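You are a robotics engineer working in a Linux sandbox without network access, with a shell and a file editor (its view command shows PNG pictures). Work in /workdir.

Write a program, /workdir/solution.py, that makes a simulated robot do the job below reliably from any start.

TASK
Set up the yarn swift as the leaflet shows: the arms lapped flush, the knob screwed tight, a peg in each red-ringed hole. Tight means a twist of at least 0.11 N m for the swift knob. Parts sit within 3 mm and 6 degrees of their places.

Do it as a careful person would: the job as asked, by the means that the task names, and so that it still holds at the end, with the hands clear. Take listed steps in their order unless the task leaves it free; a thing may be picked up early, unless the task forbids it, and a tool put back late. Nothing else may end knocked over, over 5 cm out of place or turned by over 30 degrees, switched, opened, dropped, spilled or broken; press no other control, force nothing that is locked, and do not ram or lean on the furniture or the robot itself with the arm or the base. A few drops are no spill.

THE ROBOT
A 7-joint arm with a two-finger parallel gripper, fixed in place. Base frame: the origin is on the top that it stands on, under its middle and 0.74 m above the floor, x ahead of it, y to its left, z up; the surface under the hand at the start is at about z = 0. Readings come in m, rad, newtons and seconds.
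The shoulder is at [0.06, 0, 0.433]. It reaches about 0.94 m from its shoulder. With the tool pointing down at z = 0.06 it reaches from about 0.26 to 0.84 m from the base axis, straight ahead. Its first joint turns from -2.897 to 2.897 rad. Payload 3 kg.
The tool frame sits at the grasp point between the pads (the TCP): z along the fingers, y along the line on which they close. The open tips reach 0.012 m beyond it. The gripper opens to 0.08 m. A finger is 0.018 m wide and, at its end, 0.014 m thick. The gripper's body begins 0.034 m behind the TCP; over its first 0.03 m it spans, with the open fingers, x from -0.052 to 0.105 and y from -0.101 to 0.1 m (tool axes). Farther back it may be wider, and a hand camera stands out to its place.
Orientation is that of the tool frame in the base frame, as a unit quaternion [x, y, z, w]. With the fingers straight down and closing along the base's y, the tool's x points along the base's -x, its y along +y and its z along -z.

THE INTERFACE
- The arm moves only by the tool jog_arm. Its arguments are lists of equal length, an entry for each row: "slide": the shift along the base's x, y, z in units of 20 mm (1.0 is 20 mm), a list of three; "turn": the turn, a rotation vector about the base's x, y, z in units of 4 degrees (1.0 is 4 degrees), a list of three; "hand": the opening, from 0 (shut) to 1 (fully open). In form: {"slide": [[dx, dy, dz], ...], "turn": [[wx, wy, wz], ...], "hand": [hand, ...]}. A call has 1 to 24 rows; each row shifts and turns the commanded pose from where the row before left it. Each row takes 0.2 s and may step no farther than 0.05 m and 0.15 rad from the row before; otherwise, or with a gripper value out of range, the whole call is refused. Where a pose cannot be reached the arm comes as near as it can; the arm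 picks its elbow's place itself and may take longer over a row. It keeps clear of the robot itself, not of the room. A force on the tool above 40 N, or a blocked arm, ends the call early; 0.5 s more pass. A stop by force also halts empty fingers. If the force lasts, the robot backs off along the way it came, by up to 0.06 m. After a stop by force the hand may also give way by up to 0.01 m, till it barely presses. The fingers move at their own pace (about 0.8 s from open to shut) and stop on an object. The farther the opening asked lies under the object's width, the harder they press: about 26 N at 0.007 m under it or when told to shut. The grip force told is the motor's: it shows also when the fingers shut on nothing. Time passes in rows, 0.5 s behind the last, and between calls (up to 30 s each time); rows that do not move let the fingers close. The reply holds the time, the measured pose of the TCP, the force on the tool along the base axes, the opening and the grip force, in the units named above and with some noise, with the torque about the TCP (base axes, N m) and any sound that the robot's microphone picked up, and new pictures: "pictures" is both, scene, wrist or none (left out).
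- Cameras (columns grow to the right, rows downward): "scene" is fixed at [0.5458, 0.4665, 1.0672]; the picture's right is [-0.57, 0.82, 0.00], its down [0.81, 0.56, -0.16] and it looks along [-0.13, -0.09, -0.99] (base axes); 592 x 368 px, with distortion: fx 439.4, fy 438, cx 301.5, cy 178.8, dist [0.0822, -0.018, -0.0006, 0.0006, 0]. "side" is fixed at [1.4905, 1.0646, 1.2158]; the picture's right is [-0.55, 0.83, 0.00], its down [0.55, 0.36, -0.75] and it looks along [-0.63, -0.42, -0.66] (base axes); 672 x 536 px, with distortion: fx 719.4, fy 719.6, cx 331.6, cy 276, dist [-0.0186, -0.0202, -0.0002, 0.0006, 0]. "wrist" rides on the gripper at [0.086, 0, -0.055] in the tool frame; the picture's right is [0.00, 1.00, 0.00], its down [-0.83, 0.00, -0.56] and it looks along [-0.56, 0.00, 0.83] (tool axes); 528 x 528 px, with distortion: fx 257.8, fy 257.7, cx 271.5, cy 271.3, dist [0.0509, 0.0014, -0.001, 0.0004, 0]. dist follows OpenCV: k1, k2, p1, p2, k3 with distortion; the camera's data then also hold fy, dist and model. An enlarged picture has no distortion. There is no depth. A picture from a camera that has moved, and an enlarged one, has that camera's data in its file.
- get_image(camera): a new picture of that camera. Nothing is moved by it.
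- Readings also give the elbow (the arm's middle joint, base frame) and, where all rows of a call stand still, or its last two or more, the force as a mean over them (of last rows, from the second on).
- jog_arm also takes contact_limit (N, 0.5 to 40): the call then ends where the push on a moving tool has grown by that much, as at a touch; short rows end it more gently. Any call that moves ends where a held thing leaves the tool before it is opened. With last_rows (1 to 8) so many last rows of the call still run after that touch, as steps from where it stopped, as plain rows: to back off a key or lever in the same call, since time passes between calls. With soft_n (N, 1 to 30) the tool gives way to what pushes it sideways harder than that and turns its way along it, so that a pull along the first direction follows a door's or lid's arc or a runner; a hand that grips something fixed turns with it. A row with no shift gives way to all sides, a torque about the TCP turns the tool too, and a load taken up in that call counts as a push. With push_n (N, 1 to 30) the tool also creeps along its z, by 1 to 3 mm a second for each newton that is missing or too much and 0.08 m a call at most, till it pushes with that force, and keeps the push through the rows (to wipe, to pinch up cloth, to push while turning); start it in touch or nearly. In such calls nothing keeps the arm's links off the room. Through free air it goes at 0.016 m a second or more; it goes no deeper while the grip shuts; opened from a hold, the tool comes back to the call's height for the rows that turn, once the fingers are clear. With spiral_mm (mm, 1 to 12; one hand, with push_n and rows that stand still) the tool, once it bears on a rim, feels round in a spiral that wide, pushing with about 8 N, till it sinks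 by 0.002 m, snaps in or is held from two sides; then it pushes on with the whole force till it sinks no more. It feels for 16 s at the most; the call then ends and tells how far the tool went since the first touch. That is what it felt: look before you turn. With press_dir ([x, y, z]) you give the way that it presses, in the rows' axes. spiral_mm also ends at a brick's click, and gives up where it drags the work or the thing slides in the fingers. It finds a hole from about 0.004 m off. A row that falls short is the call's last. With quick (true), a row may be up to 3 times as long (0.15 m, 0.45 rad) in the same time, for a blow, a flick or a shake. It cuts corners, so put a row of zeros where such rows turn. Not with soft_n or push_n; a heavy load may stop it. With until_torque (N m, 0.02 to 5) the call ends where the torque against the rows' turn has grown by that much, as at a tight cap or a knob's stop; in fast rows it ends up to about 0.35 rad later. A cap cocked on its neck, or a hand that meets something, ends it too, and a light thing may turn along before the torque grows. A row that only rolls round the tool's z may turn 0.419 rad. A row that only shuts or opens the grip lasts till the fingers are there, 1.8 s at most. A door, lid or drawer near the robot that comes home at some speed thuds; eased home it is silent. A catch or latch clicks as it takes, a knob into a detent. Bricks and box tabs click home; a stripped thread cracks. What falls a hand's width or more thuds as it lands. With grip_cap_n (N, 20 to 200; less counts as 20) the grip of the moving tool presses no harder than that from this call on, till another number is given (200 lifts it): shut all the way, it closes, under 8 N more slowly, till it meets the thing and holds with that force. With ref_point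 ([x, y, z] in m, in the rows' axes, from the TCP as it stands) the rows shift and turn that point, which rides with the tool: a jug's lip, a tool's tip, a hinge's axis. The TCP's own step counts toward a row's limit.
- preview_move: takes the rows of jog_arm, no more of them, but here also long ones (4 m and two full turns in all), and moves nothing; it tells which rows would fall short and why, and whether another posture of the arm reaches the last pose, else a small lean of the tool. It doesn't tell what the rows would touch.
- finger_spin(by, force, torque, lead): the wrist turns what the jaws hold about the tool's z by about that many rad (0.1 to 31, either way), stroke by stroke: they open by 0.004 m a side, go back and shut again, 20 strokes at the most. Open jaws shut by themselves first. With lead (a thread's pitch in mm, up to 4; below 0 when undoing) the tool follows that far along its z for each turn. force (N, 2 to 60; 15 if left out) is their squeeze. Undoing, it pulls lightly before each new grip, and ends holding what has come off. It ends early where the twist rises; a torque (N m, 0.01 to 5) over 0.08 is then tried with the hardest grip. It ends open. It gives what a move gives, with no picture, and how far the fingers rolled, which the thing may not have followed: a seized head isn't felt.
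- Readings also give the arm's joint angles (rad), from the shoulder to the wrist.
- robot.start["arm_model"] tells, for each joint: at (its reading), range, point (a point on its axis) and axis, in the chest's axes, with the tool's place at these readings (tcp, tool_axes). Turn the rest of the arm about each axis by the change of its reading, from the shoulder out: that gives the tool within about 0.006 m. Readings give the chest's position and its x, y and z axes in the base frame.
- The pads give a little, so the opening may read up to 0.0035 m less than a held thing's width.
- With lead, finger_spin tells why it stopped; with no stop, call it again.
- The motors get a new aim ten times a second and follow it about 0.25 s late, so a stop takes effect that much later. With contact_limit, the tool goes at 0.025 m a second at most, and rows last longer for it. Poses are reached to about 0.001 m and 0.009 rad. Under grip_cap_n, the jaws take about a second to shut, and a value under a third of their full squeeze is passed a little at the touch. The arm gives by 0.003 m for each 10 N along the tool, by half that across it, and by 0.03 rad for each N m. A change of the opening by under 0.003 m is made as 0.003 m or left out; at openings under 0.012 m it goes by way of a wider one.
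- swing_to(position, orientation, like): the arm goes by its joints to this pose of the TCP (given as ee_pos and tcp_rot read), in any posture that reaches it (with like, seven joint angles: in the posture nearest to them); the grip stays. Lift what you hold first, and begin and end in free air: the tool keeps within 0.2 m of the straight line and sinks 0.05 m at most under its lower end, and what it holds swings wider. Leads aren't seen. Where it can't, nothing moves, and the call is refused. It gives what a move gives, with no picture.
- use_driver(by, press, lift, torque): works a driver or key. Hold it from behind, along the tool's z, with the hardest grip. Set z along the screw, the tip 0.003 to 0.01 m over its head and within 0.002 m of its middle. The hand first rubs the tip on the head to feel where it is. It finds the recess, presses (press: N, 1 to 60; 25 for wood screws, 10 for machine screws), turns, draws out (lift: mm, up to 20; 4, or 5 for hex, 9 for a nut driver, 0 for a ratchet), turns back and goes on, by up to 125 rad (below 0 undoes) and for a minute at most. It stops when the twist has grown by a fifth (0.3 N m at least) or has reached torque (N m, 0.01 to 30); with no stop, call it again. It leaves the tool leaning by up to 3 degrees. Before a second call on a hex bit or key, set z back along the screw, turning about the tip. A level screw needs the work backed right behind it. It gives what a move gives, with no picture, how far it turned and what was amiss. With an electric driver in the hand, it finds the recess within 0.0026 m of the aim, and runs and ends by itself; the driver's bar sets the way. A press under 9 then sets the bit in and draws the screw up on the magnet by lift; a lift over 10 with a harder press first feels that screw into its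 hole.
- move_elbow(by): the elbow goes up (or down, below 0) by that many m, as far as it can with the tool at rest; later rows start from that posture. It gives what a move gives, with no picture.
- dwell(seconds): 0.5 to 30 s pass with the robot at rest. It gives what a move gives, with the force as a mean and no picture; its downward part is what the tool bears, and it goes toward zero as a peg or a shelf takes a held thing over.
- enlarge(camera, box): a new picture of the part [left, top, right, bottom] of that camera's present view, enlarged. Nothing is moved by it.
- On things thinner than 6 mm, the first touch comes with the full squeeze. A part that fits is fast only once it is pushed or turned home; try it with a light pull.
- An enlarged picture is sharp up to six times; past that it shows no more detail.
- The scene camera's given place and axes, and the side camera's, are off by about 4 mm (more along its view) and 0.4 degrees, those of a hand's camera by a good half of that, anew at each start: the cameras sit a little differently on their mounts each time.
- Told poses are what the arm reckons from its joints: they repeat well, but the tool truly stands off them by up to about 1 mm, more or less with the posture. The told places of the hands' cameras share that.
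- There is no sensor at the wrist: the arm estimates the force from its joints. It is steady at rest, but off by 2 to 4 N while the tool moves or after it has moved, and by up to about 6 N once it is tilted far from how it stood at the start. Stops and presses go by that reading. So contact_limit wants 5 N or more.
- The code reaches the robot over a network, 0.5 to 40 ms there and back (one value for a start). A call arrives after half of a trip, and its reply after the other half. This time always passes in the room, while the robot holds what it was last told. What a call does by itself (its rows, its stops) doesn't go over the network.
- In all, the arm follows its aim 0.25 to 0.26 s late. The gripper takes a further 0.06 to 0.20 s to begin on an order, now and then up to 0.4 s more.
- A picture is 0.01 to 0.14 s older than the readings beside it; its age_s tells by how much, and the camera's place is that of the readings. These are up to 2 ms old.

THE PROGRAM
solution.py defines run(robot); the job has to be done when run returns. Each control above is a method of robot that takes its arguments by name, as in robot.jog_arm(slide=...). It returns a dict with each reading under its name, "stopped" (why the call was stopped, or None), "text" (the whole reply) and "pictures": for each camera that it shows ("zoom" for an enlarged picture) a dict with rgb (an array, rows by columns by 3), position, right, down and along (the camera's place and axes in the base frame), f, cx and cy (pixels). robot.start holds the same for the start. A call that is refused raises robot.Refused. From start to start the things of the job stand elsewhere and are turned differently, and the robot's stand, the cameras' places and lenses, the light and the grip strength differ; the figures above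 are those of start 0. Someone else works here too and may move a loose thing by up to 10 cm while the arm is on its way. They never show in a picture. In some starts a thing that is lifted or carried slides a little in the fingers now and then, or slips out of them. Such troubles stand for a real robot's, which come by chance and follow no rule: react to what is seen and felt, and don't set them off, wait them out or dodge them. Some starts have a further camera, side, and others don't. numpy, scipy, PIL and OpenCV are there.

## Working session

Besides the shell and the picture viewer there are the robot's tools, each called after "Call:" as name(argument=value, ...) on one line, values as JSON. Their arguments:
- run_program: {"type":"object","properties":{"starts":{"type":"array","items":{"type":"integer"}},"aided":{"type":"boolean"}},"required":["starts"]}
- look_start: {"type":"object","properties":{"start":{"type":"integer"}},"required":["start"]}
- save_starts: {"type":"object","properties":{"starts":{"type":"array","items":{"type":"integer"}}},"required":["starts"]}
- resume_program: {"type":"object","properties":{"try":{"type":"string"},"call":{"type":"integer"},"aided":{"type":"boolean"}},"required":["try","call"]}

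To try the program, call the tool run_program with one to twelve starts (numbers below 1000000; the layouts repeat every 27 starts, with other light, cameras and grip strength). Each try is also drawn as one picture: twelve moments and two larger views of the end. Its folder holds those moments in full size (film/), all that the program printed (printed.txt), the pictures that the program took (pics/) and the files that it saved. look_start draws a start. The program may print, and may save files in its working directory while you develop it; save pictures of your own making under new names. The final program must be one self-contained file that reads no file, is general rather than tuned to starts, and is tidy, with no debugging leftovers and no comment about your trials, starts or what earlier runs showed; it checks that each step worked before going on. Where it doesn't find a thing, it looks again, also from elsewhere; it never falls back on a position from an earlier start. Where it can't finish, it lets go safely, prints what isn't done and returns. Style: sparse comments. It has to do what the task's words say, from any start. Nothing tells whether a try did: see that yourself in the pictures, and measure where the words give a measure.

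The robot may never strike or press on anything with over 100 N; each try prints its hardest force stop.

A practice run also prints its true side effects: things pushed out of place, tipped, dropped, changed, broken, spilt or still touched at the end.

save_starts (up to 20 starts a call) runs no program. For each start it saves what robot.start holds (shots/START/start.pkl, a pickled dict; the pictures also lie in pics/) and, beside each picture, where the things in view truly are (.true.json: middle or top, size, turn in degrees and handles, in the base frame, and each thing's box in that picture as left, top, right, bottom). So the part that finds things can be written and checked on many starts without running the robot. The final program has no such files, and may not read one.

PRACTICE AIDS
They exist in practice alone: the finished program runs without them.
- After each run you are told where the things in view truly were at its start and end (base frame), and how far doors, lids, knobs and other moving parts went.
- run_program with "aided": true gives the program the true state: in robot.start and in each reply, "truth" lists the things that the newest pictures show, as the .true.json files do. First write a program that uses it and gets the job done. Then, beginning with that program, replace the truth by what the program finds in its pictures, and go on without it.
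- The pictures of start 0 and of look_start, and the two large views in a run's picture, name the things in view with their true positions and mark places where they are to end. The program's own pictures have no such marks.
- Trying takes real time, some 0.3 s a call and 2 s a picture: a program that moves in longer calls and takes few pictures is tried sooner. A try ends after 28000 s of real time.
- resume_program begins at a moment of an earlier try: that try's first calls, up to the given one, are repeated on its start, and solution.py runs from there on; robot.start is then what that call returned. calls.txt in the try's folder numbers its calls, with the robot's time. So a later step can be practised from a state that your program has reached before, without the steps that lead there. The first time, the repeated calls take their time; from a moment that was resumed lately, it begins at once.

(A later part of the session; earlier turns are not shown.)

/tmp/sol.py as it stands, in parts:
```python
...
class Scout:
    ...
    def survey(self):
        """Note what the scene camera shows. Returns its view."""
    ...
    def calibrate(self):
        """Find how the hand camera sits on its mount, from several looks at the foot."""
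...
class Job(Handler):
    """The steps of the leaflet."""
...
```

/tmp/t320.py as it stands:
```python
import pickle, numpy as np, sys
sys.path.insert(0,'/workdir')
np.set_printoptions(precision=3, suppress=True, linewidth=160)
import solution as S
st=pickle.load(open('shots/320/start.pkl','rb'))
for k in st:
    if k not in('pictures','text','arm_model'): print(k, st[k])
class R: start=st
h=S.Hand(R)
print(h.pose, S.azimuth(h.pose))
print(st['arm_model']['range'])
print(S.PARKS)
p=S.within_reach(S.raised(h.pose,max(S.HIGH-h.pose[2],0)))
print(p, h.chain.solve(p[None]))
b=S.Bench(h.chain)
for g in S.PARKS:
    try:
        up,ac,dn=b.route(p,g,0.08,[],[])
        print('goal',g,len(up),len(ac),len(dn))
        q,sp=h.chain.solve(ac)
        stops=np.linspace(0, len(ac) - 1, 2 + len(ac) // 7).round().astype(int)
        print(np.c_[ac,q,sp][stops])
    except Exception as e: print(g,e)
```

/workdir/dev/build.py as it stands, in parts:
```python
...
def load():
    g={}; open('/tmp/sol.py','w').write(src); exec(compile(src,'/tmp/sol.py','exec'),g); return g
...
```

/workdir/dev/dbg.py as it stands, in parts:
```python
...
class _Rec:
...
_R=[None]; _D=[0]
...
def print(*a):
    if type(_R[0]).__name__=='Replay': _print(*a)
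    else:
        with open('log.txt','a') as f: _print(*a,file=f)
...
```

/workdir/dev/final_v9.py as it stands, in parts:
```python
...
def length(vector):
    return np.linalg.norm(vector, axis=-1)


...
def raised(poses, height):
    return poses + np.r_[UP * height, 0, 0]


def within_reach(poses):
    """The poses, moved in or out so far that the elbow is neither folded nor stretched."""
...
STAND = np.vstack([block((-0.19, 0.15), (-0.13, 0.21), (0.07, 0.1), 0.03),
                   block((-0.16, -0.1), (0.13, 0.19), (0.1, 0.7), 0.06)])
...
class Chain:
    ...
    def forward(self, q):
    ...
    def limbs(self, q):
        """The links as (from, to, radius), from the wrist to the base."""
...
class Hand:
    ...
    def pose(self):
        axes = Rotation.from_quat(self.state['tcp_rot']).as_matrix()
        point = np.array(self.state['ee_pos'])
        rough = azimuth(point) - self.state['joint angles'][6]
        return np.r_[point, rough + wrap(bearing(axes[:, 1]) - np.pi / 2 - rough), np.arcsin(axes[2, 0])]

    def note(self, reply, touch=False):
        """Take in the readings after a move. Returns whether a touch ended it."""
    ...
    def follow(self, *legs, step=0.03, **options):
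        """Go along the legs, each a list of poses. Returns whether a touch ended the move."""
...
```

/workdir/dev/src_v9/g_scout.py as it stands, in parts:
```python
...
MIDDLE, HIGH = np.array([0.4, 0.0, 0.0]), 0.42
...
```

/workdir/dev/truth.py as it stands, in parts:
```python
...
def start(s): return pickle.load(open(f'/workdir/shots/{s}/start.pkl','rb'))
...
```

```bash
cd /workdir; cat dev/build.py; cat dev/dbg.py | head -120; cat > /tmp/sp.py <<'E'
import pickle, glob, numpy as np
np.set_printoptions(precision=3, suppress=True, linewidth=160)
rows=[]
for f in glob.glob('/workdir/shots/*/start.pkl'):
    s=pickle.load(open(f,'rb'))
    rows.append((int(f.split('/')[-2]),*s['ee_pos'],*s['joint angles']))
rows=np.array(sorted(rows,key=lambda r:r[4]))
print(len(rows)); print(rows[:8]); print(rows[-14:])
E
python3 /tmp/sp.py
```

```text
import glob,sys
src=''.join(open(f).read() for f in sorted(glob.glob('/workdir/dev/src/*.py'))).rstrip('\n')+'\n'
def load():
    g={}; open('/tmp/sol.py','w').write(src); exec(compile(src,'/tmp/sol.py','exec'),g); return g
if __name__=='__main__':
    extra=''.join(open('/workdir/dev/'+a).read() for a in sys.argv[1:])
    open('/workdir/solution.py','w').write(src+extra); print(src.count('\n'),'lines')


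# ---- dev harness
import pickle as _pk, os as _os, time as _time, traceback as _tb, functools as _ft
np.set_printoptions(precision=4, suppress=True, linewidth=200)
class _Rec:
    def __init__(s, robot):
        s.r=robot; s.start=robot.start; s.Refused=robot.Refused; s.n=0; s.f=open('log.pkl','wb'); s.put('start',{},robot.start); s.truth={}; s.t=0
    def put(s,name,kw,r):
        r=dict(r); r['pictures']={k:dict(v,rgb=cv2.imencode('.png',v['rgb'])[1]) for k,v in (r.get('pictures') or {}).items()}
        _pk.dump((name,kw,r),s.f); s.f.flush()
    def __getattr__(s,name):
        def call(**kw):
            r=getattr(s.r,name)(**kw); s.n+=1; s.put(name,kw,r); _note(s,name,kw,r); return r
        return call
def _note(s,name,kw,r):
    s.t=r.get('t',s.t)
    for t in r.get('truth') or []:
        o=s.truth.get(t['name'])
        if o and t['centre'][2]<.045 and t['name'] in('thrust ring','swift knob','swift foot') and length(np.subtract(o[0]['centre'],t['centre']))>.003 and o[0]['centre'][2]<.045: print(f'   #{s.n} MOVED',t['name'],o[0]['centre'],t['centre'])
    for n in set(t['name'] for t in r.get('truth') or []): s.truth[n]=[t for t in r['truth'] if t['name']==n]
    odd=[l for l in r['text'].split('\n') if 'reach' in l]
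    if r.get('stopped') or odd or name=='finger_spin': print(f'   #{s.n} t{s.t} {name}',r.get('ee_pos'),'F',r.get('wrist_force'),'op',r.get('opening'),str(r.get('stopped'))[:90],[o[:120] for o in odd],r.get('fingers rolled',''),r.get('joint angles') if odd else '')
_R=[None]; _D=[0]
_print=print
def print(*a):
    if type(_R[0]).__name__=='Replay': _print(*a)
    else:
        with open('log.txt','a') as f: _print(*a,file=f)
def _fr(f): return f'{np.round(f.p*1000,1)} y{np.degrees(bearing(f.R[:,0])):.1f} t{np.round(np.degrees(f.R[:2,2]),1)}'
def _trace(cls,name,after=None):
    old=getattr(cls,name)
    @_ft.wraps(old)
    def new(self,*a,**k):
        args=[x for x in a if isinstance(x,(str,float,int))]
        if not after: print(' '*_D[0]+f'> {name}{args} #{_R[0].n} t{_R[0].t}')
        _D[0]+=1
        try: r=old(self,*a,**k)
        finally: _D[0]-=1
        if after: print(' '*_D[0]+f'{name}{args} #{_R[0].n} ->',r if isinstance(r,(bool,np.bool_,float)) else '',after(self,*a))
        return r
    setattr(cls,name,new)
_fit=fit; _Q=[]; _F=[0]
def fit(views,shape,guess,*a,**k):
    r=_fit(views,shape,guess,*a,**k); _Q.append(round(float(r[1]),2))
    _F[0]=r[0]
    if 'HOOK' in globals(): HOOK(views,shape,guess,r)
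    return r
def _q():
    q=list(_Q); _Q.clear(); return f'q{q}'
def _near(f,key):
    T=[t for n,l in _R[0].truth.items() if key.split()[-1] in n or key.split()[0] in n for t in l if 'lantern' not in n]
    if not T: return ''
    t=min(T,key=lambda t:length((np.array(t['centre'])-f.p)[:2])); return f" truth {t['centre']} y{t['yaw']} t{t['tilt']}"
def _at(s,n): return (_fr(s.at[n])+_near(s.at[n],n) if n in s.at else 'none')+' '+_q()
for _n in ('survey','calibrate','pick','drag','put_down','insert','find','find_swift','screw_on','release','spin_cross','wipe_off','overturn','inspect','prepare_cross','make_room','mount','stand_down'): _trace(Job,_n)
_trace(Job,'survey',lambda s:''.join(f'\n    {n} {_fr(f)}' for n,f in s.at.items())+f'\n    fixtures {[(len(c),np.round(c.mean(0),2)) for c,m in list(s.bench.fixtures.values())[2:]]} '+_q())
_trace(Job,'calibrate',lambda s:f'{s.hand.wrist_shift.p*1000} {Rotation.from_matrix(s.hand.wrist_shift.R).as_rotvec()} '+_at(s,'foot'))
_trace(Job,'plan_cross',lambda s:f'{np.degrees(s.angle):.0f}')
_trace(Job,'locate',lambda s,n:_at(s,n)+f' pose {s.hand.pose} q3 {s.hand.state["joint angles"][2]}')
_trace(Job,'measure_held',lambda s:f'{np.round(s.held.p*1000,1)} up {np.round(np.degrees(s.held.R[:2,2]),1)} '+_q()+f' pose {s.hand.pose} q3 {s.hand.state["joint angles"][2]}')
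_trace(Job,'measure_foot',lambda s:_at(s,'foot'))
_trace(Job,'measure_cross',lambda s,n,*a:_at(s,n))
_trace(Job,'leave',lambda s,*n:_q()+' fit '+_fr(_F[0]))
_trace(Job,'identify',lambda s,n,g:(_fr(s.at[n])+f' up {s.at[n].R[:,2]}'+_near(s.at[n],n) if n in s.at else 'none')+f' q{max(_Q)}'+_q()[:0])
_trace(Job,'take_bearings',lambda s:f'scene {s.hand.scene_shift*1000} rack '+_at(s,'rack'))
_plan=Job.plan
def _pl(s,b,n):
    t=_time.process_time(); r=_plan(s,b,n)
    if b is s.bench: print(' '*_D[0]+f'plan {n} {r[0]:.1f} {grasps(KINDS[n],b.at[n])[r[1]]} cpu {_time.process_time()-t:.1f}')
    return r
Job.plan=_pl
_work=Job.work
def _wk(s):
    try: _work(s)
    except Exception as e:
        print(_tb.format_exc()[-600:]); _print(repr(e)[:200])
        for c in ('wrist','scene'): _R[0].get_image(camera=c)
        raise
Job.work=_wk
_run=run
def run(robot):
    _R[0]=robot if type(robot).__name__=='Replay' else _Rec(robot); t0=_time.process_time()
    try: _run(_R[0])
    except Exception as e:
        print(_tb.format_exc()[-700:]); _print(repr(e))
        for c in ('wrist','scene'): _R[0].get_image(camera=c)
        print([(t['name'],t['centre'],t['tilt']) for l in _R[0].truth.values() for t in l if 'lantern' not in t['name']])
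    print('calls',_R[0].n,'t',_R[0].t,'cpu',round(_time.process_time()-t0))
def _dump(j):
    fr=lambda f:f and (f.p,f.R)
    return dict(start={k:v for k,v in _R[0].start.items() if k!='pictures'},at={k:fr(f) for k,f in j.at.items()},fix=j.bench.fixtures,held=fr(j.held),plain={k:getattr(j,k) for k in ('holding','built','angle','racked','room','arms_told_apart','hole')},
          hand={k:getattr(j.hand,k) for k in ('scene_shift','tones','asked','width')},state={k:v for k,v in j.hand.state.items() if k!='pictures'},shift=fr(j.hand.wrist_shift),truth=_R[0].truth)
def _keep(name):
    old=getattr(Job,name)
    def new(s,*a):
        if type(_R[0]).__name__!='Replay':
            with open('states.pkl','ab') as f: _pk.dump((_R[0].n,name,_dump(s)),f)
        return old(s,*a)
    setattr(Job,name,new)
for _n in ('persist','pick','insert','put_down','drag','find','overturn'): _keep(_n)
103
[[  35.       0.109   -0.496    0.28    -1.456    0.091   -0.016    2.393    0.002    0.658   -1.475]
 [  13.       0.131   -0.485    0.318   -1.41    -0.009   -0.016    2.4      0.       0.749   -1.426]
 [1012.       0.15    -0.402    0.291   -1.347   -0.164   -0.002    2.669    0.       0.639   -1.351]
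 [1007.       0.166   -0.512    0.351   -1.33     0.026   -0.037    2.258    0.002    0.857   -1.368]
 [2740.       0.199   -0.392    0.317   -1.229   -0.216   -0.002    2.639    0.       0.719   -1.229]
 [2794.       0.278   -0.431    0.32    -1.103   -0.031    0.       2.421    0.       0.75    -1.103]
 [2708.       0.303   -0.446    0.247   -1.061    0.182   -0.01     2.375    0.003    0.581   -1.073]
 [  11.       0.329   -0.336    0.344   -0.881   -0.227   -0.014    2.569   -0.003    0.799   -0.894]]
[[2862.       0.111    0.413    0.316    1.3     -0.213    0.152    2.639    0.049    0.716    1.412]
 [   4.       0.176    0.452    0.289    1.3     -0.012    0.017    2.496    0.       0.658    1.319]
 [2807.       0.159    0.403    0.313    1.306   -0.208    0.024    2.646    0.007    0.703    1.325]
 [1017.       0.152    0.398    0.301    1.307   -0.201    0.038    2.676    0.012    0.667    1.335]
 [  34.       0.112    0.428    0.266    1.353   -0.047    0.098    2.621    0.009    0.567    1.443]
 [1004.       0.14     0.503    0.319    1.412    0.04     0.       2.335   -0.003    0.766    1.412]
 [2780.       0.126    0.545    0.246    1.473    0.283   -0.021    2.225    0.009    0.635    1.445]
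 [2835.       0.058    0.517    0.33     1.578    0.042   -0.002    2.299    0.       0.803    1.574]
 [2889.       0.086    0.537    0.271    1.606    0.204   -0.084    2.262    0.028    0.675    1.501]
 [2781.       0.046    0.463    0.254    1.641    0.061   -0.04     2.524    0.005    0.557    1.595]
 [  26.       0.037    0.532    0.313    1.717    0.115   -0.103    2.257    0.017    0.768    1.604]
 [2785.       0.053    0.482    0.248    1.747    0.122   -0.159    2.459    0.037    0.562    1.557]
 [2715.      -0.007    0.496    0.279    1.983    0.099   -0.276    2.388    0.045    0.66     1.674]
 [1013.      -0.077    0.546    0.334    2.185    0.173   -0.379    2.129    0.086    0.855    1.756]]
```

```bash
cd /workdir/dev; cat > dbg_moves.py <<'E'

_old_getattr=_Rec.__getattr__
def _ga(s,name):
    f=_old_getattr(s,name)
    def call(**kw):
        try: r=f(**kw)
        except s.Refused as e:
            print('   REFUSED',name,kw,str(e)[:400]); raise
        if s.n<25: print(f'   call {s.n}',name,len(kw.get('slide',[])),r.get('ee_pos'),r.get('tcp_rot'),r.get('joint angles'),[l[:300] for l in r['text'].split('\n') if 'short' in l or 'reach' in l or 'clear' in l])
        return r
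    return call
_Rec.__getattr__=_ga
_tv=Job.travel
def _travel(s,goal):
    if _R[0].n<25: print('travel',s.hand.pose,'->',goal)
    return _tv(s,goal)
Job.travel=_travel
def _only_bearings(s):
    try: s.survey(); s.calibrate()
    except Exception: print(_tb.format_exc()[-900:]); raise
Job.work=_only_bearings
E
python3 build.py dbg.py dbg_moves.py
```

```text
1893 lines
```

Call:
run_program(starts=[320], aided=true)

```text
start 320: the program ran to its end; ended at 17 s after 16 calls; force stops 0; side effects: none; picture: runs/094_start320/film.png
truly, at the start (base frame, m): swift foot middle [0.234, 0.457, 0.041], turned 90.0 degrees; thrust ring middle [0.382, 0.328, 0.005], turned -92.0 degrees; swift arm middle [0.3, 0.184, 0.009], turned -162.0 degrees; swift arm middle [0.334, -0.02, 0.009], turned 174.0 degrees; yarn peg middle [0.3, 0.593, 0.057], turned 90.0 degrees; yarn peg middle [0.3, 0.638, 0.057], turned 90.0 degrees; yarn peg middle [0.3, 0.683, 0.057], turned 90.0 degrees; yarn peg middle [0.3, 0.728, 0.057], turned 90.0 degrees; swift knob middle [0.488, 0.718, 0.014], turned -78.0 degrees; leaflet middle [-0.033, 0.434, 0.133], turned 91.0 degrees; potted geranium middle [-0.35, 0.51, 0.11], turned 0.0 degrees
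truly, at the end (base frame, m): swift foot middle [0.234, 0.457, 0.041], turned 90.0 degrees; thrust ring middle [0.382, 0.328, 0.005], turned -92.0 degrees; swift arm middle [0.3, 0.184, 0.009], turned -162.0 degrees; swift arm middle [0.334, -0.02, 0.009], turned 174.0 degrees; yarn peg middle [0.3, 0.593, 0.057], turned 90.0 degrees; yarn peg middle [0.3, 0.638, 0.057], turned 90.0 degrees; yarn peg middle [0.3, 0.683, 0.057], turned 90.0 degrees; yarn peg middle [0.3, 0.728, 0.057], turned 90.0 degrees; swift knob middle [0.488, 0.718, 0.014], turned -78.0 degrees; leaflet middle [-0.033, 0.434, 0.133], turned 91.0 degrees
```

```bash
cd /workdir/dev; python3 build.py; cd ../runs; d=$(ls -d *_start320 | tail -1); echo $d; cat $d/log.txt | cut -c1-600
```

```text
1893 lines
094_start320
 > survey[] #0 t0
   call 1 jog_arm 6 [-0.0827, 0.3253, 0.4205] [0.0, 1.0, 0.0, 0.0] [0.902, -1.025, 0.92, 2.609, 0.764, 1.386, 1.326] []
   call 2 get_image 0 None None None []
survey[] #2 ->  
    foot [232. 456.   0.] y0.0 t[0. 0.]
    rack [304. 664.   0.] y90.0 t[0. 0.]
    peg 1 [304.  596.5   9. ] y90.0 t[0. 0.]
    peg 2 [304.  641.5   9. ] y90.0 t[0. 0.]
    peg 3 [304.  686.5   9. ] y90.0 t[0. 0.]
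    peg 4 [304.  731.5   9. ] y90.0 t[0. 0.]
    lower arm [300. 180.   0.] y18.0 t[0. 0.]
    upper arm [336. -24.   0.] y172.5 t[0. 0.]
    ring [384. 328.   0.] y0.0 t[0. 0.]
    knob [492. 720.   0.] y0.0 t[0. 0.]
    fixtures [(316, array([-0.05,  0.44,  0.12]))] q[0.89, 0.73, 0.49, 0.68, 0.43]
 > calibrate[] #2 t1.8
travel [-0.0827  0.3253  0.4205  0.      0.    ] -> [0.232  0.456  0.245  0.3268 0.    ]
   call 3 jog_arm 3 [-0.0827, 0.3253, 0.4204] [0.0, 1.0, 0.0, 0.0] [0.902, -1.025, 0.92, 2.609, 0.764, 1.386, 1.326] []
   REFUSED swing_to {'position': [-0.015184157885553523, 0.48001900905173067, 0.4136666666666667], 'like': [1.7264319378706692, -0.16346951347162458, 7.301848086303005e-06, 2.3032782522028747, 0.00014643665466099868, 1.0017791667777816, 1.6175622664443918], 'orientation': [-0.05443493016855808, 0.9985173200188088, 0.0, 0.0]} it found no way there; nothing moved
   #4 t9.7 jog_arm [-0.056, 0.3854, 0.4177] F [2.0, -0.1, -0.1] op 0.0801 None ["out of reach, approached as far as the arm can: row 3 (row 3: the arm would meet the robot's body; short by 0.019 m and "]  [0.311, -1.482, 1.084, 2.428, 1.134, 1.813, 0.911]
   call 4 jog_arm 8 [-0.056, 0.3854, 0.4177] [-0.019, 1.0, -0.001, 0.0] [0.311, -1.482, 1.084, 2.428, 1.134, 1.813, 0.911] ["out of reach, approached as far as the arm can: row 3 (row 3: the arm would meet the robot's body; short by 0.019 m and 0.017 rad)"]
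   REFUSED swing_to {'position': [0.11430754555733863, 0.5271268829108265, 0.4068333333333333], 'like': [1.4683535234597964, -0.027189543828386193, 6.054121375583829e-06, 2.1663067839946195, 0.00014651572109017585, 1.0024707087325078, 1.2505610480565925], 'orientation': [-0.10870844117463911, 0.9940736767550884, 0.0, 0.0]} it found no way there; nothing moved
   #5 t10.4 jog_arm [-0.0562, 0.3851, 0.4178] F [2.0, -0.1, -0.2] op 0.0801 None ["out of reach, approached as far as the arm can: row 1 (row 1: the arm would meet the robot's body; short by 0.028 m and "]  [0.312, -1.484, 1.084, 2.429, 1.134, 1.812, 0.911]
   call 5 jog_arm 10 [-0.0562, 0.3851, 0.4178] [-0.018, 1.0, 0.0, 0.0] [0.312, -1.484, 1.084, 2.429, 1.134, 1.812, 0.911] ["out of reach, approached as far as the arm can: row 1 (row 1: the arm would meet the robot's body; short by 0.028 m and 0.017 rad)"]
   REFUSED swing_to {'position': [0.2320000000000001, 0.456, 0.4], 'like': [1.2103050589300477, -0.14344912931797335, 6.3444297716599914e-06, 2.318847241667303, 0.00014633286592950558, 0.9661898748964571, 0.8835881007687824], 'orientation': [-0.1626595925216879, 0.9866822472106602, 0.0, 0.0]} it found no way there; nothing moved
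   #6 t11.2 jog_arm [-0.0562, 0.3851, 0.4178] F [2.0, -0.1, -0.2] op 0.0801 None ["out of reach, approached as far as the arm can: row 1 (row 1: the arm would meet the robot's body; short by 0.03 m and 0"]  [0.312, -1.484, 1.084, 2.429, 1.134, 1.812, 0.911]
   call 6 jog_arm 12 [-0.0562, 0.3851, 0.4178] [-0.018, 1.0, 0.0, 0.0] [0.312, -1.484, 1.084, 2.429, 1.134, 1.812, 0.911] ["out of reach, approached as far as the arm can: row 1 (row 1: the arm would meet the robot's body; short by 0.03 m and 0.035 rad)"]
   #7 t11.9 jog_arm [-0.0562, 0.3851, 0.4178] F [2.0, -0.1, -0.2] op 0.0801 None ["out of reach, approached as far as the arm can: row 1 (row 1: the arm would meet the robot's body; short by 0.028 m and "]  [0.312, -1.484, 1.084, 2.429, 1.134, 1.812, 0.911]
   call 7 jog_arm 18 [-0.0562, 0.3851, 0.4178] [-0.018, 1.0, 0.0, 0.0] [0.312, -1.484, 1.084, 2.429, 1.134, 1.812, 0.911] ["out of reach, approached as far as the arm can: row 1 (row 1: the arm would meet the robot's body; short by 0.028 m and 0.035 rad)"]
   #8 t12.6 jog_arm [-0.0562, 0.3851, 0.4178] F [2.0, -0.1, -0.2] op 0.0801 None ["out of reach, approached as far as the arm can: row 1 (row 1: the arm would meet the robot's body; short by 0.029 m and "]  [0.312, -1.484, 1.084, 2.429, 1.134, 1.812, 0.911]
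   call 8 jog_arm 14 [-0.0562, 0.3851, 0.4178] [-0.018, 1.0, 0.0, 0.0] [0.312, -1.484, 1.084, 2.429, 1.134, 1.812, 0.911] ["out of reach, approached as far as the arm can: row 1 (row 1: the arm would meet the robot's body; short by 0.029 m and 0.017 rad)"]
   #9 t13.3 jog_arm [-0.0562, 0.3851, 0.4178] F [2.0, -0.1, -0.2] op 0.0801 None ["out of reach, approached as far as the arm can: row 1 (row 1: the arm would meet the robot's body; short by 0.029 m and "]  [0.312, -1.484, 1.084, 2.429, 1.134, 1.812, 0.911]
   call 9 jog_arm 14 [-0.0562, 0.3851, 0.4178] [-0.018, 1.0, 0.0, 0.0] [0.312, -1.484, 1.084, 2.429, 1.134, 1.812, 0.911] ["out of reach, approached as far as the arm can: row 1 (row 1: the arm would meet the robot's body; short by 0.029 m and 0.017 rad)"]
   #10 t14.0 jog_arm [-0.0562, 0.3851, 0.4178] F [2.0, -0.1, -0.2] op 0.0801 None ["out of reach, approached as far as the arm can: row 1 (row 1: the arm would meet the robot's body; short by 0.029 m and "]  [0.312, -1.484, 1.084, 2.429, 1.134, 1.812, 0.911]
   call 10 jog_arm 14 [-0.0562, 0.3851, 0.4178] [-0.018, 1.0, 0.0, 0.0] [0.312, -1.484, 1.084, 2.429, 1.134, 1.812, 0.911] ["out of reach, approached as far as the arm can: row 1 (row 1: the arm would meet the robot's body; short by 0.029 m and 0.017 rad)"]
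Traceback (most recent call last):
  File "solution.py", line 2013, in _only_bearings
    try: s.survey(); s.calibrate()
                     ~~~~~~~~~~~^^
  File "solution.py", line 1931, in new
    try: r=old(self,*a,**k)
           ~~~^^^^^^^^^^^^^
  File "solution.py", line 1931, in new
    try: r=old(self,*a,**k)
           ~~~^^^^^^^^^^^^^
  File "solution.py", line 1197, in calibrate
    self.travel(within_reach(raised(low[k], lift)))
    ~~~~~~~~~~~^^^^^^^^^^^^^^^^^^^^^^^^^^^^^^^^^^^^
  File "solution.py", line 2010, in _travel
    return _tv(s,goal)
  File "solution.py", line 1000, in travel
    self.hand.move(goal)
    ~~~~~~~~~~~~~~^^^^^^
  File "solution.py", line 689, in move
    raise Mishap('a pose is out of reach')
<run_path>.Mishap: a pose is out of reach

Not done: a pose is out of reach. Not fitted: ring, lower arm, upper arm, knob, peg 1, peg 2, peg 3, peg 4.
> stand_down[] #10 t14.0
   call 11 jog_arm 3 [-0.0562, 0.3851, 0.4178] [-0.018, 1.0, 0.0, 0.0] [0.312, -1.484, 1.084, 2.429, 1.134, 1.812, 0.911] []
   call 12 jog_arm 3 [-0.0562, 0.3851, 0.4178] [-0.018, 1.0, 0.0, 0.0] [0.312, -1.484, 1.084, 2.429, 1.134, 1.812, 0.911] []
   #13 t17.3 jog_arm [-0.0559, 0.3852, 0.4465] F [2.0, 0.3, 0.9] op 0.0801 None ["out of reach, approached as far as the arm can: row 3 (row 3: the arm would meet the robot's body; short by 0.01 m and 0"]  [0.216, -1.571, 1.002, 2.368, 1.141, 1.955, 0.867]
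   call 13 jog_arm 9 [-0.0559, 0.3852, 0.4465] [-0.018, 1.0, 0.0, 0.0] [0.216, -1.571, 1.002, 2.368, 1.141, 1.955, 0.867] ["out of reach, approached as far as the arm can: row 3 (row 3: the arm would meet the robot's body; short by 0.01 m and 0.0 rad)"]
calls 13 t 17.3 cpu 5
```

```bash
cd /workdir/dev; grep -n "def survey" -A4 src/g_scout.py; grep -n "def take_bearings" -A20 src/g_scout.py; cat > dbg_elbow.py <<'E'

def _only_bearings(s):
    try:
        s.hand.follow([within_reach(raised(s.hand.pose, max(HIGH - s.hand.pose[2], 0)))])
        for _ in range(3):
            r=s.hand.robot.move_elbow(by=0.1); s.hand.note(r); print(r['text'][:700])
        s.survey(); s.calibrate()
    except Exception: print(_tb.format_exc()[-900:]); raise
Job.work=_only_bearings
E
python3 build.py dbg.py dbg_moves.py dbg_elbow.py; cat >> /tmp/t320.py <<'E'
print('----')
a=np.array([0.902,-1.025,0.92,2.609,0.764,1.386,1.326])
for g in ([1.985,-0.595,0,2.671,0,1.065,1.985],[1.726,-0.163,0,2.303,0,1.0,1.618],[1.21,-0.143,0,2.319,0,0.966,0.884]):
    w=np.linspace(a,g,7); pts,ax,p,R_=h.chain.forward(w)
    mast=S.STAND[S.STAND[:,2]>0.1]
    gaps=[]
    for s_,e_,r_ in h.chain.limbs(w)[:6]:
        span, off=(e_-s_)[:,None], mast-s_[:,None]
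        sh=np.clip((off*span).sum(2)/(span**2).sum(2),0,1)
        gaps.append(S.length(off-sh[...,None]*span).min(1)-r_)
    print(np.c_[p,np.transpose(gaps)])
E
cp /workdir/dev/final_v9.py /tmp/solution_v9.py; sed -i 's/import solution as S/sys.path.insert(0,"\/tmp"); import solution_v9 as S/' /tmp/t320.py; cd /workdir; python3 /tmp/t320.py | sed -n '/----/,$p'
```

```text
90:    def survey(self):
91-        """Note what the scene camera shows. Returns its view."""
92-        self.hand.follow([within_reach(raised(self.hand.pose, max(HIGH - self.hand.pose[2], 0)))])
93-        view = self.clear_overview()
94-        self.note_leaflets(view)
264:    def take_bearings(self):
265-        """Survey the table; the foot and the rack, measured from near by, then correct the rest."""
266-        view = self.survey()
267-        self.find_missing('foot', 'rack')
268-        rough = dict(self.at)
269-        self.calibrate()
270-        self.measure_rack()
271-        offsets = [self.at[name].p - rough[name].p for name in ('foot', 'rack')]
272-        offset = np.mean([offset for offset in offsets if length(offset) < 0.02] or [np.zeros(3)], axis=0)
273-        self.hand.scene_shift, view.camera = offset, Frame(offset) @ view.camera
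274-        self.home = rough['foot'].p + offset
275-        self.at.update({name: Frame(offset) @ frame for name, frame in self.at.items() if name in LOOSE})
276-        self.bench.fixtures.update({name: (cloud + offset, margin)
277-                                    for name, (cloud, margin) in self.bench.fixtures.items() if name in LEAFLETS})
278-        self.find_missing(*LOOSE)
279-        self.at.update(zip(ARMS, sorted((self.at[arm] for arm in ARMS), key=lambda arm: length(arm.p - self.at['foot'].p))))
280-        self.note_clutter(view)
281-        self.room = Delaunay(np.vstack([frame(KINDS[name].bulk) for name, frame in self.at.items()])[:, :2])
282-
283-    def locate(self, name):
284-        """Measure a loose part from just above it. Returns whether it is there."""
1893 lines
----
[[-0.082  0.325  0.42   0.081 -0.009 -0.053 -0.044  0.205  0.128]
 [-0.085  0.316  0.445  0.065 -0.026 -0.041 -0.043  0.226  0.128]
 [-0.083  0.311  0.46   0.058 -0.021 -0.037 -0.035  0.237  0.128]
 [-0.08   0.31   0.464  0.059 -0.01  -0.052 -0.015  0.241  0.128]
 [-0.079  0.314  0.458  0.065 -0.    -0.037 -0.002  0.24   0.128]
 [-0.079  0.319  0.443  0.073  0.008 -0.041  0.005  0.234  0.128]
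 [-0.083  0.325  0.42   0.081  0.017 -0.053  0.01   0.223  0.128]]
[[-0.082  0.325  0.42   0.081 -0.009 -0.053 -0.044  0.205  0.128]
 [-0.087  0.337  0.456  0.087 -0.001 -0.034 -0.047  0.204  0.128]
 [-0.08   0.356  0.479  0.106  0.019 -0.045 -0.029  0.19   0.128]
 [-0.067  0.382  0.485  0.136  0.051 -0.03   0.003  0.17   0.128]
 [-0.05   0.414  0.476  0.173  0.092  0.005  0.033  0.145  0.128]
 [-0.033  0.448  0.451  0.212  0.13   0.038  0.057  0.118  0.128]
 [-0.015  0.481  0.414  0.247  0.167  0.067  0.073  0.087  0.128]]
[[-0.082  0.325  0.42   0.081 -0.009 -0.053 -0.044  0.205  0.128]
 [-0.056  0.349  0.455  0.105  0.017 -0.043 -0.049  0.187  0.128]
 [-0.015  0.376  0.475  0.146  0.062 -0.032 -0.005  0.162  0.128]
 [ 0.037  0.404  0.48   0.198  0.117  0.027  0.047  0.132  0.128]
 [ 0.098  0.429  0.467  0.256  0.179  0.085  0.094  0.107  0.128]
 [ 0.164  0.447  0.439  0.316  0.237  0.14   0.135  0.091  0.128]
 [ 0.232  0.456  0.4    0.371  0.294  0.189  0.166  0.084  0.127]]
```

Call:
run_program(starts=[320], aided=true)

```text
start 320: the program ran to its end; ended at 20 s after 20 calls; force stops 0; side effects: none; picture: runs/095_start320/film.png
truly, at the start (base frame, m): swift foot middle [0.234, 0.457, 0.041], turned 90.0 degrees; thrust ring middle [0.382, 0.328, 0.005], turned -92.0 degrees; swift arm middle [0.3, 0.184, 0.009], turned -162.0 degrees; swift arm middle [0.334, -0.02, 0.009], turned 174.0 degrees; yarn peg middle [0.3, 0.593, 0.057], turned 90.0 degrees; yarn peg middle [0.3, 0.638, 0.057], turned 90.0 degrees; yarn peg middle [0.3, 0.683, 0.057], turned 90.0 degrees; yarn peg middle [0.3, 0.728, 0.057], turned 90.0 degrees; swift knob middle [0.488, 0.718, 0.014], turned -78.0 degrees; leaflet middle [-0.033, 0.434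, 0.133], turned 91.0 degrees; potted geranium middle [-0.35, 0.51, 0.11], turned 0.0 degrees
truly, at the end (base frame, m): swift foot middle [0.234, 0.457, 0.041], turned 90.0 degrees; thrust ring middle [0.382, 0.328, 0.005], turned -92.0 degrees; swift arm middle [0.3, 0.184, 0.009], turned -162.0 degrees; swift arm middle [0.334, -0.02, 0.009], turned 174.0 degrees; yarn peg middle [0.3, 0.593, 0.057], turned 90.0 degrees; yarn peg middle [0.3, 0.638, 0.057], turned 90.0 degrees; yarn peg middle [0.3, 0.683, 0.057], turned 90.0 degrees; yarn peg middle [0.3, 0.728, 0.057], turned 90.0 degrees; swift knob middle [0.488, 0.718, 0.014], turned -78.0 degrees; leaflet middle [-0.033, 0.434, 0.133], turned 91.0 degrees; potted geranium middle [-0.35, 0.51, 0.11], turned 0.0 degrees
```

```bash
cd /workdir/dev; python3 build.py; cd ../runs; d=$(ls -d *_start320 | tail -1); echo $d; cat $d/log.txt | cut -c1-420
```

```text
1893 lines
095_start320
   call 1 jog_arm 6 [-0.0825, 0.3253, 0.4202] [0.0, 1.0, 0.0, 0.0] [0.904, -1.023, 0.92, 2.609, 0.763, 1.384, 1.326] []
   #2 t2.6 move_elbow [-0.0826, 0.3253, 0.4202] F [1.3, 0.1, 0.6] op 0.0801 None ['out of reach, approached as far as the arm can: row 1']  [0.904, -1.023, 0.92, 2.609, 0.763, 1.384, 1.326]
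   call 2 move_elbow 0 [-0.0826, 0.3253, 0.4202] [0.0, 1.0, 0.0, 0.0] [0.904, -1.023, 0.92, 2.609, 0.763, 1.384, 1.326] ['out of reach, approached as far as the arm can: row 1']
t: 2.6
ee_pos: [-0.0826, 0.3253, 0.4202]
tcp_rot: [0.0, 1.0, 0.0, 0.0]
wrist_force: [1.3, 0.1, 0.6]
torque: [-0.12, 0.28, -0.31]
opening: 0.0801
finger_force: 0.1
joint angles: [0.904, -1.023, 0.92, 2.609, 0.763, 1.384, 1.326]
elbow: [-0.142, -0.1511, 0.6399]
out of reach, approached as far as the arm can: row 1
chest position: [0.0002, 0.0001, 0.4329]
chest axes: [[1.0, 0.0, 0.0], [0.0, 1.0, 0.0], [0.0, 0.0, 1.0]]
   #3 t3.4 move_elbow [-0.0826, 0.3253, 0.4202] F [1.3, 0.1, 0.6] op 0.0801 None ['out of reach, approached as far as the arm can: row 1']  [0.904, -1.023, 0.92, 2.609, 0.763, 1.384, 1.326]
   call 3 move_elbow 0 [-0.0826, 0.3253, 0.4202] [0.0, 1.0, 0.0, 0.0] [0.904, -1.023, 0.92, 2.609, 0.763, 1.384, 1.326] ['out of reach, approached as far as the arm can: row 1']
t: 3.4
ee_pos: [-0.0826, 0.3253, 0.4202]
tcp_rot: [0.0, 1.0, 0.0, 0.0]
wrist_force: [1.3, 0.1, 0.6]
torque: [-0.14, 0.27, -0.31]
opening: 0.0801
finger_force: 0.0
joint angles: [0.904, -1.023, 0.92, 2.609, 0.763, 1.384, 1.326]
elbow: [-0.142, -0.1511, 0.6399]
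out of reach, approached as far as the arm can: row 1
chest position: [0.0002, 0.0001, 0.4329]
chest axes: [[1.0, 0.0, 0.0], [0.0, 1.0, 0.0], [0.0, 0.0, 1.0]]
   #4 t4.2 move_elbow [-0.0826, 0.3253, 0.4202] F [1.3, 0.1, 0.7] op 0.0801 None ['out of reach, approached as far as the arm can: row 1']  [0.904, -1.023, 0.92, 2.609, 0.763, 1.384, 1.326]
   call 4 move_elbow 0 [-0.0826, 0.3253, 0.4202] [0.0, 1.0, 0.0, 0.0] [0.904, -1.023, 0.92, 2.609, 0.763, 1.384, 1.326] ['out of reach, approached as far as the arm can: row 1']
t: 4.2
ee_pos: [-0.0826, 0.3253, 0.4202]
tcp_rot: [0.0, 1.0, 0.0, 0.0]
wrist_force: [1.3, 0.1, 0.7]
torque: [-0.13, 0.26, -0.3]
opening: 0.0801
finger_force: 0.0
joint angles: [0.904, -1.023, 0.92, 2.609, 0.763, 1.384, 1.326]
elbow: [-0.142, -0.1511, 0.6399]
out of reach, approached as far as the arm can: row 1
chest position: [0.0002, 0.0001, 0.4329]
chest axes: [[1.0, 0.0, 0.0], [0.0, 1.0, 0.0], [0.0, 0.0, 1.0]]
 > survey[] #4 t4.2
   call 5 jog_arm 3 [-0.0826, 0.3253, 0.4202] [0.0, 1.0, 0.0, 0.0] [0.904, -1.023, 0.92, 2.609, 0.763, 1.384, 1.326] []
   call 6 get_image 0 None None None []
survey[] #6 ->  
    foot [232. 456.   0.] y0.0 t[0. 0.]
    rack [304. 664.   0.] y90.0 t[0. 0.]
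    peg 1 [304.  596.5   9. ] y90.0 t[0. 0.]
    peg 2 [304.  641.5   9. ] y90.0 t[0. 0.]
    peg 3 [304.  686.5   9. ] y90.0 t[0. 0.]
    peg 4 [304.  731.5   9. ] y90.0 t[0. 0.]
    lower arm [300. 180.   0.] y18.0 t[0. 0.]
    upper arm [332. -24.   0.] y174.0 t[0. 0.]
    ring [380. 328.   0.] y0.0 t[0. 0.]
    knob [492. 720.   0.] y0.0 t[0. 0.]
    fixtures [(316, array([-0.05,  0.44,  0.12]))] q[0.87, 0.73, 0.47, 0.66, 0.44]
 > calibrate[] #6 t5.3
travel [-0.0826  0.3253  0.4202 -0.      0.    ] -> [0.232  0.456  0.245  0.3268 0.    ]
   call 7 jog_arm 3 [-0.0826, 0.3253, 0.4202] [0.0, 1.0, 0.0, 0.0] [0.904, -1.023, 0.92, 2.609, 0.763, 1.384, 1.326] []
   REFUSED swing_to {'position': [-0.015097509972720372, 0.4800054733858507, 0.4134666666666667], 'like': [1.7262600648305935, -0.16332703721470257, 7.302033113140161e-06, 2.3036679277565204, 0.0001464380022524637, 1.0012470149875072, 1.6173904052651056], 'orientation': [-0.05443493016855792, 0.9985173200188088, 0.0, 0.0]} it found no way there; nothing moved
   #8 t13.0 jog_arm [-0.0563, 0.3859, 0.4172] F [1.3, -0.6, 0.6] op 0.0801 None ["out of reach, approached as far as the arm can: row 3 (row 3: the arm would meet the robot's body; short by 0.019 m and "]  [0.309, -1.484, 1.086, 2.426, 1.136, 1.813, 0.911]
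   call 8 jog_arm 8 [-0.0563, 0.3859, 0.4172] [-0.019, 1.0, -0.001, 0.0] [0.309, -1.484, 1.086, 2.426, 1.136, 1.813, 0.911] ["out of reach, approached as far as the arm can: row 3 (row 3: the arm would meet the robot's body; short by 0.019 m and 0.017 rad)"]
   REFUSED swing_to {'position': [0.1143514750876317, 0.5271088975069408, 0.40673333333333334], 'like': [1.4682675773911873, -0.027120481074266834, 6.053219506341513e-06, 2.1664956544983895, 0.00014651626319913105, 1.0022127754842787, 1.250475106794829], 'orientation': [-0.10870844117463913, 0.9940736767550884, 0.0, 0.0]} it found no way there; nothing moved
   #9 t13.7 jog_arm [-0.0564, 0.3856, 0.4173] F [1.3, -0.6, 0.6] op 0.0801 None ["out of reach, approached as far as the arm can: row 1 (row 1: the arm would meet the robot's body; short by 0.028 m and "]  [0.311, -1.484, 1.084, 2.428, 1.136, 1.812, 0.911]
   call 9 jog_arm 10 [-0.0564, 0.3856, 0.4173] [-0.019, 1.0, 0.0, 0.0] [0.311, -1.484, 1.084, 2.428, 1.136, 1.812, 0.911] ["out of reach, approached as far as the arm can: row 1 (row 1: the arm would meet the robot's body; short by 0.028 m and 0.017 rad)"]
   REFUSED swing_to {'position': [0.2320000000000001, 0.456, 0.4], 'like': [1.2103050589300477, -0.14344912931797335, 6.3444297716599914e-06, 2.318847241667303, 0.00014633286592950558, 0.9661898748964571, 0.8835881007687824], 'orientation': [-0.1626595925216879, 0.9866822472106602, 0.0, 0.0]} it found no way there; nothing moved
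   #10 t14.4 jog_arm [-0.0564, 0.3856, 0.4174] F [1.3, -0.6, 0.7] op 0.0801 None ["out of reach, approached as far as the arm can: row 1 (row 1: the arm would meet the robot's body; short by 0.03 m and 0"]  [0.311, -1.484, 1.084, 2.428, 1.136, 1.812, 0.911]
   call 10 jog_arm 12 [-0.0564, 0.3856, 0.4174] [-0.019, 1.0, 0.0, 0.0] [0.311, -1.484, 1.084, 2.428, 1.136, 1.812, 0.911] ["out of reach, approached as far as the arm can: row 1 (row 1: the arm would meet the robot's body; short by 0.03 m and 0.035 rad)"]
   #11 t15.2 jog_arm [-0.0564, 0.3856, 0.4173] F [1.3, -0.6, 0.7] op 0.0801 None ["out of reach, approached as far as the arm can: row 1 (row 1: the arm would meet the robot's body; short by 0.028 m and "]  [0.311, -1.484, 1.084, 2.428, 1.136, 1.812, 0.911]
   call 11 jog_arm 18 [-0.0564, 0.3856, 0.4173] [-0.019, 1.0, 0.0, 0.0] [0.311, -1.484, 1.084, 2.428, 1.136, 1.812, 0.911] ["out of reach, approached as far as the arm can: row 1 (row 1: the arm would meet the robot's body; short by 0.028 m and 0.035 rad)"]
   #12 t15.8 jog_arm [-0.0564, 0.3856, 0.4173] F [1.3, -0.6, 0.7] op 0.0801 None ["out of reach, approached as far as the arm can: row 1 (row 1: the arm would meet the robot's body; short by 0.029 m and "]  [0.311, -1.484, 1.084, 2.428, 1.136, 1.812, 0.911]
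   call 12 jog_arm 14 [-0.0564, 0.3856, 0.4173] [-0.019, 1.0, 0.0, 0.0] [0.311, -1.484, 1.084, 2.428, 1.136, 1.812, 0.911] ["out of reach, approached as far as the arm can: row 1 (row 1: the arm would meet the robot's body; short by 0.029 m and 0.017 rad)"]
   #13 t16.6 jog_arm [-0.0564, 0.3856, 0.4174] F [1.3, -0.5, 0.6] op 0.0801 None ["out of reach, approached as far as the arm can: row 1 (row 1: the arm would meet the robot's body; short by 0.029 m and "]  [0.311, -1.484, 1.084, 2.428, 1.136, 1.812, 0.911]
   call 13 jog_arm 14 [-0.0564, 0.3856, 0.4174] [-0.019, 1.0, 0.0, 0.0] [0.311, -1.484, 1.084, 2.428, 1.136, 1.812, 0.911] ["out of reach, approached as far as the arm can: row 1 (row 1: the arm would meet the robot's body; short by 0.029 m and 0.017 rad)"]
   #14 t17.3 jog_arm [-0.0564, 0.3856, 0.4173] F [1.2, -0.6, 0.7] op 0.0801 None ["out of reach, approached as far as the arm can: row 1 (row 1: the arm would meet the robot's body; short by 0.029 m and "]  [0.311, -1.484, 1.084, 2.428, 1.136, 1.812, 0.911]
   call 14 jog_arm 14 [-0.0564, 0.3856, 0.4173] [-0.019, 1.0, 0.0, 0.0] [0.311, -1.484, 1.084, 2.428, 1.136, 1.812, 0.911] ["out of reach, approached as far as the arm can: row 1 (row 1: the arm would meet the robot's body; short by 0.029 m and 0.017 rad)"]
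Traceback (most recent call last):
  File "solution.py", line 2022, in _only_bearings
    s.survey(); s.calibrate()
                ~~~~~~~~~~~^^
  File "solution.py", line 1931, in new
    try: r=old(self,*a,**k)
           ~~~^^^^^^^^^^^^^
  File "solution.py", line 1931, in new
    try: r=old(self,*a,**k)
           ~~~^^^^^^^^^^^^^
  File "solution.py", line 1197, in calibrate
    self.travel(within_reach(raised(low[k], lift)))
    ~~~~~~~~~~~^^^^^^^^^^^^^^^^^^^^^^^^^^^^^^^^^^^^
  File "solution.py", line 2010, in _travel
    return _tv(s,goal)
  File "solution.py", line 1000, in travel
    self.hand.move(goal)
    ~~~~~~~~~~~~~~^^^^^^
  File "solution.py", line 689, in move
    raise Mishap('a pose is out of reach')
<run_path>.Mishap: a pose is out of reach

Not done: a pose is out of reach. Not fitted: ring, lower arm, upper arm, knob, peg 1, peg 2, peg 3, peg 4.
> stand_down[] #14 t17.3
   call 15 jog_arm 3 [-0.0564, 0.3856, 0.4173] [-0.019, 1.0, 0.0, 0.0] [0.311, -1.484, 1.084, 2.428, 1.136, 1.812, 0.911] []
   call 16 jog_arm 3 [-0.0564, 0.3856, 0.4173] [-0.019, 1.0, 0.0, 0.0] [0.311, -1.484, 1.084, 2.428, 1.136, 1.812, 0.911] []
   #17 t20.4 jog_arm [-0.0562, 0.3852, 0.4416] F [2.3, 0.1, -0.2] op 0.0801 None ["out of reach, approached as far as the arm can: row 2 (row 2: the arm would meet the robot's body; short by 0.006 m and "]  [0.239, -1.548, 1.019, 2.381, 1.136, 1.923, 0.878]
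   call 17 jog_arm 8 [-0.0562, 0.3852, 0.4416] [-0.019, 1.0, 0.0, 0.0] [0.239, -1.548, 1.019, 2.381, 1.136, 1.923, 0.878] ["out of reach, approached as far as the arm can: row 2 (row 2: the arm would meet the robot's body; short by 0.006 m and 0.0 rad)"]
calls 17 t 20.4 cpu 5
```

```bash
cd /workdir; python3 -c "
import cv2
a=cv2.imread('shots/320/pics/000_side.png'); cv2.imwrite('/tmp/side320.png',cv2.resize(a,None,fx=1.8,fy=1.8,interpolation=cv2.INTER_CUBIC))"; cat shots/320/pics/000_side.json; cat >> /tmp/t320.py <<'E'
print('====')
for q in (st['joint angles'],[0.902,-1.025,0.92,2.609,0.764,1.386,1.326],[0.312, -1.484, 1.084, 2.429, 1.134, 1.812, 0.911],[0.216, -1.571, 1.002, 2.368, 1.141, 1.955, 0.867],[1.985,-0.595,0,2.671,0,1.065,1.985]):
    pts,ax,p,R_=h.chain.forward(np.array([q])); print(q); print(pts[0,2:]); print([ (np.round(a[0],3),np.round(b[0],3)) for a,b,r in h.chain.limbs(np.array([q]))[2:4]])
E
python3 /tmp/t320.py | sed -n '/====/,$p'
```

```text
{"position": [0.706, -0.1795, 0.8333], "right": [0.8055, 0.5926, 0.0], "down": [0.46, -0.6252, -0.6305], "along": [-0.3737, 0.5079, -0.7762], "f": 497.3, "cx": 331.6, "cy": 276.0, "fy": 497.5, "dist": [-0.0186, -0.0202, -0.0002, 0.0006, 0], "model": "radial", "age_s": 0.087}====
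[0.883, -0.89, 1.173, 2.749, 0.944, 1.087, 1.292]
[[-0.096 -0.19   0.632]
 [-0.142 -0.126  0.657]
 [-0.107  0.241  0.52 ]
 [-0.107  0.241  0.52 ]
 [-0.083  0.325  0.413]]
[(array([-0.179,  0.261,  0.52 ]), array([-0.153,  0.077,  0.61 ])), (array([-0.2  , -0.086,  0.7  ]), array([-0.107,  0.241,  0.52 ]))]
[0.902, -1.025, 0.92, 2.609, 0.764, 1.386, 1.326]
[[-0.107 -0.212  0.597]
 [-0.143 -0.151  0.64 ]
 [-0.104  0.24   0.627]
 [-0.104  0.24   0.627]
 [-0.082  0.325  0.52 ]]
[(array([-0.176,  0.258,  0.627]), array([-0.15 ,  0.057,  0.663])), (array([-0.195, -0.126,  0.698]), array([-0.104,  0.24 ,  0.627]))]
[0.312, -1.484, 1.084, 2.429, 1.134, 1.812, 0.911]
[[-0.239 -0.097  0.46 ]
 [-0.259 -0.026  0.499]
 [-0.107  0.314  0.624]
 [-0.107  0.314  0.624]
 [-0.056  0.385  0.517]]
[(array([-0.168,  0.357,  0.624]), array([-0.216,  0.162,  0.578])), (array([-0.324,  0.011,  0.533]), array([-0.107,  0.314,  0.624]))]
[0.216, -1.571, 1.002, 2.368, 1.141, 1.955, 0.867]
[[-0.248 -0.068  0.433]
 [-0.263  0.     0.477]
 [-0.111  0.316  0.654]
 [-0.111  0.316  0.654]
 [-0.056  0.385  0.547]]
[(array([-0.169,  0.362,  0.654]), array([-0.22 ,  0.176,  0.581])), (array([-0.33 ,  0.036,  0.509]), array([-0.111,  0.316,  0.654]))]
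[1.985, -0.595, 0, 2.671, 0, 1.065, 1.985]
[[ 0.131 -0.162  0.695]
 [ 0.104 -0.099  0.741]
 [-0.047  0.245  0.627]
 [-0.047  0.245  0.627]
 [-0.083  0.325  0.52 ]]
[(array([-0.116,  0.214,  0.627]), array([0.02 , 0.091, 0.72 ])), (array([ 0.088, -0.063,  0.813]), array([-0.047,  0.245,  0.627]))]
```

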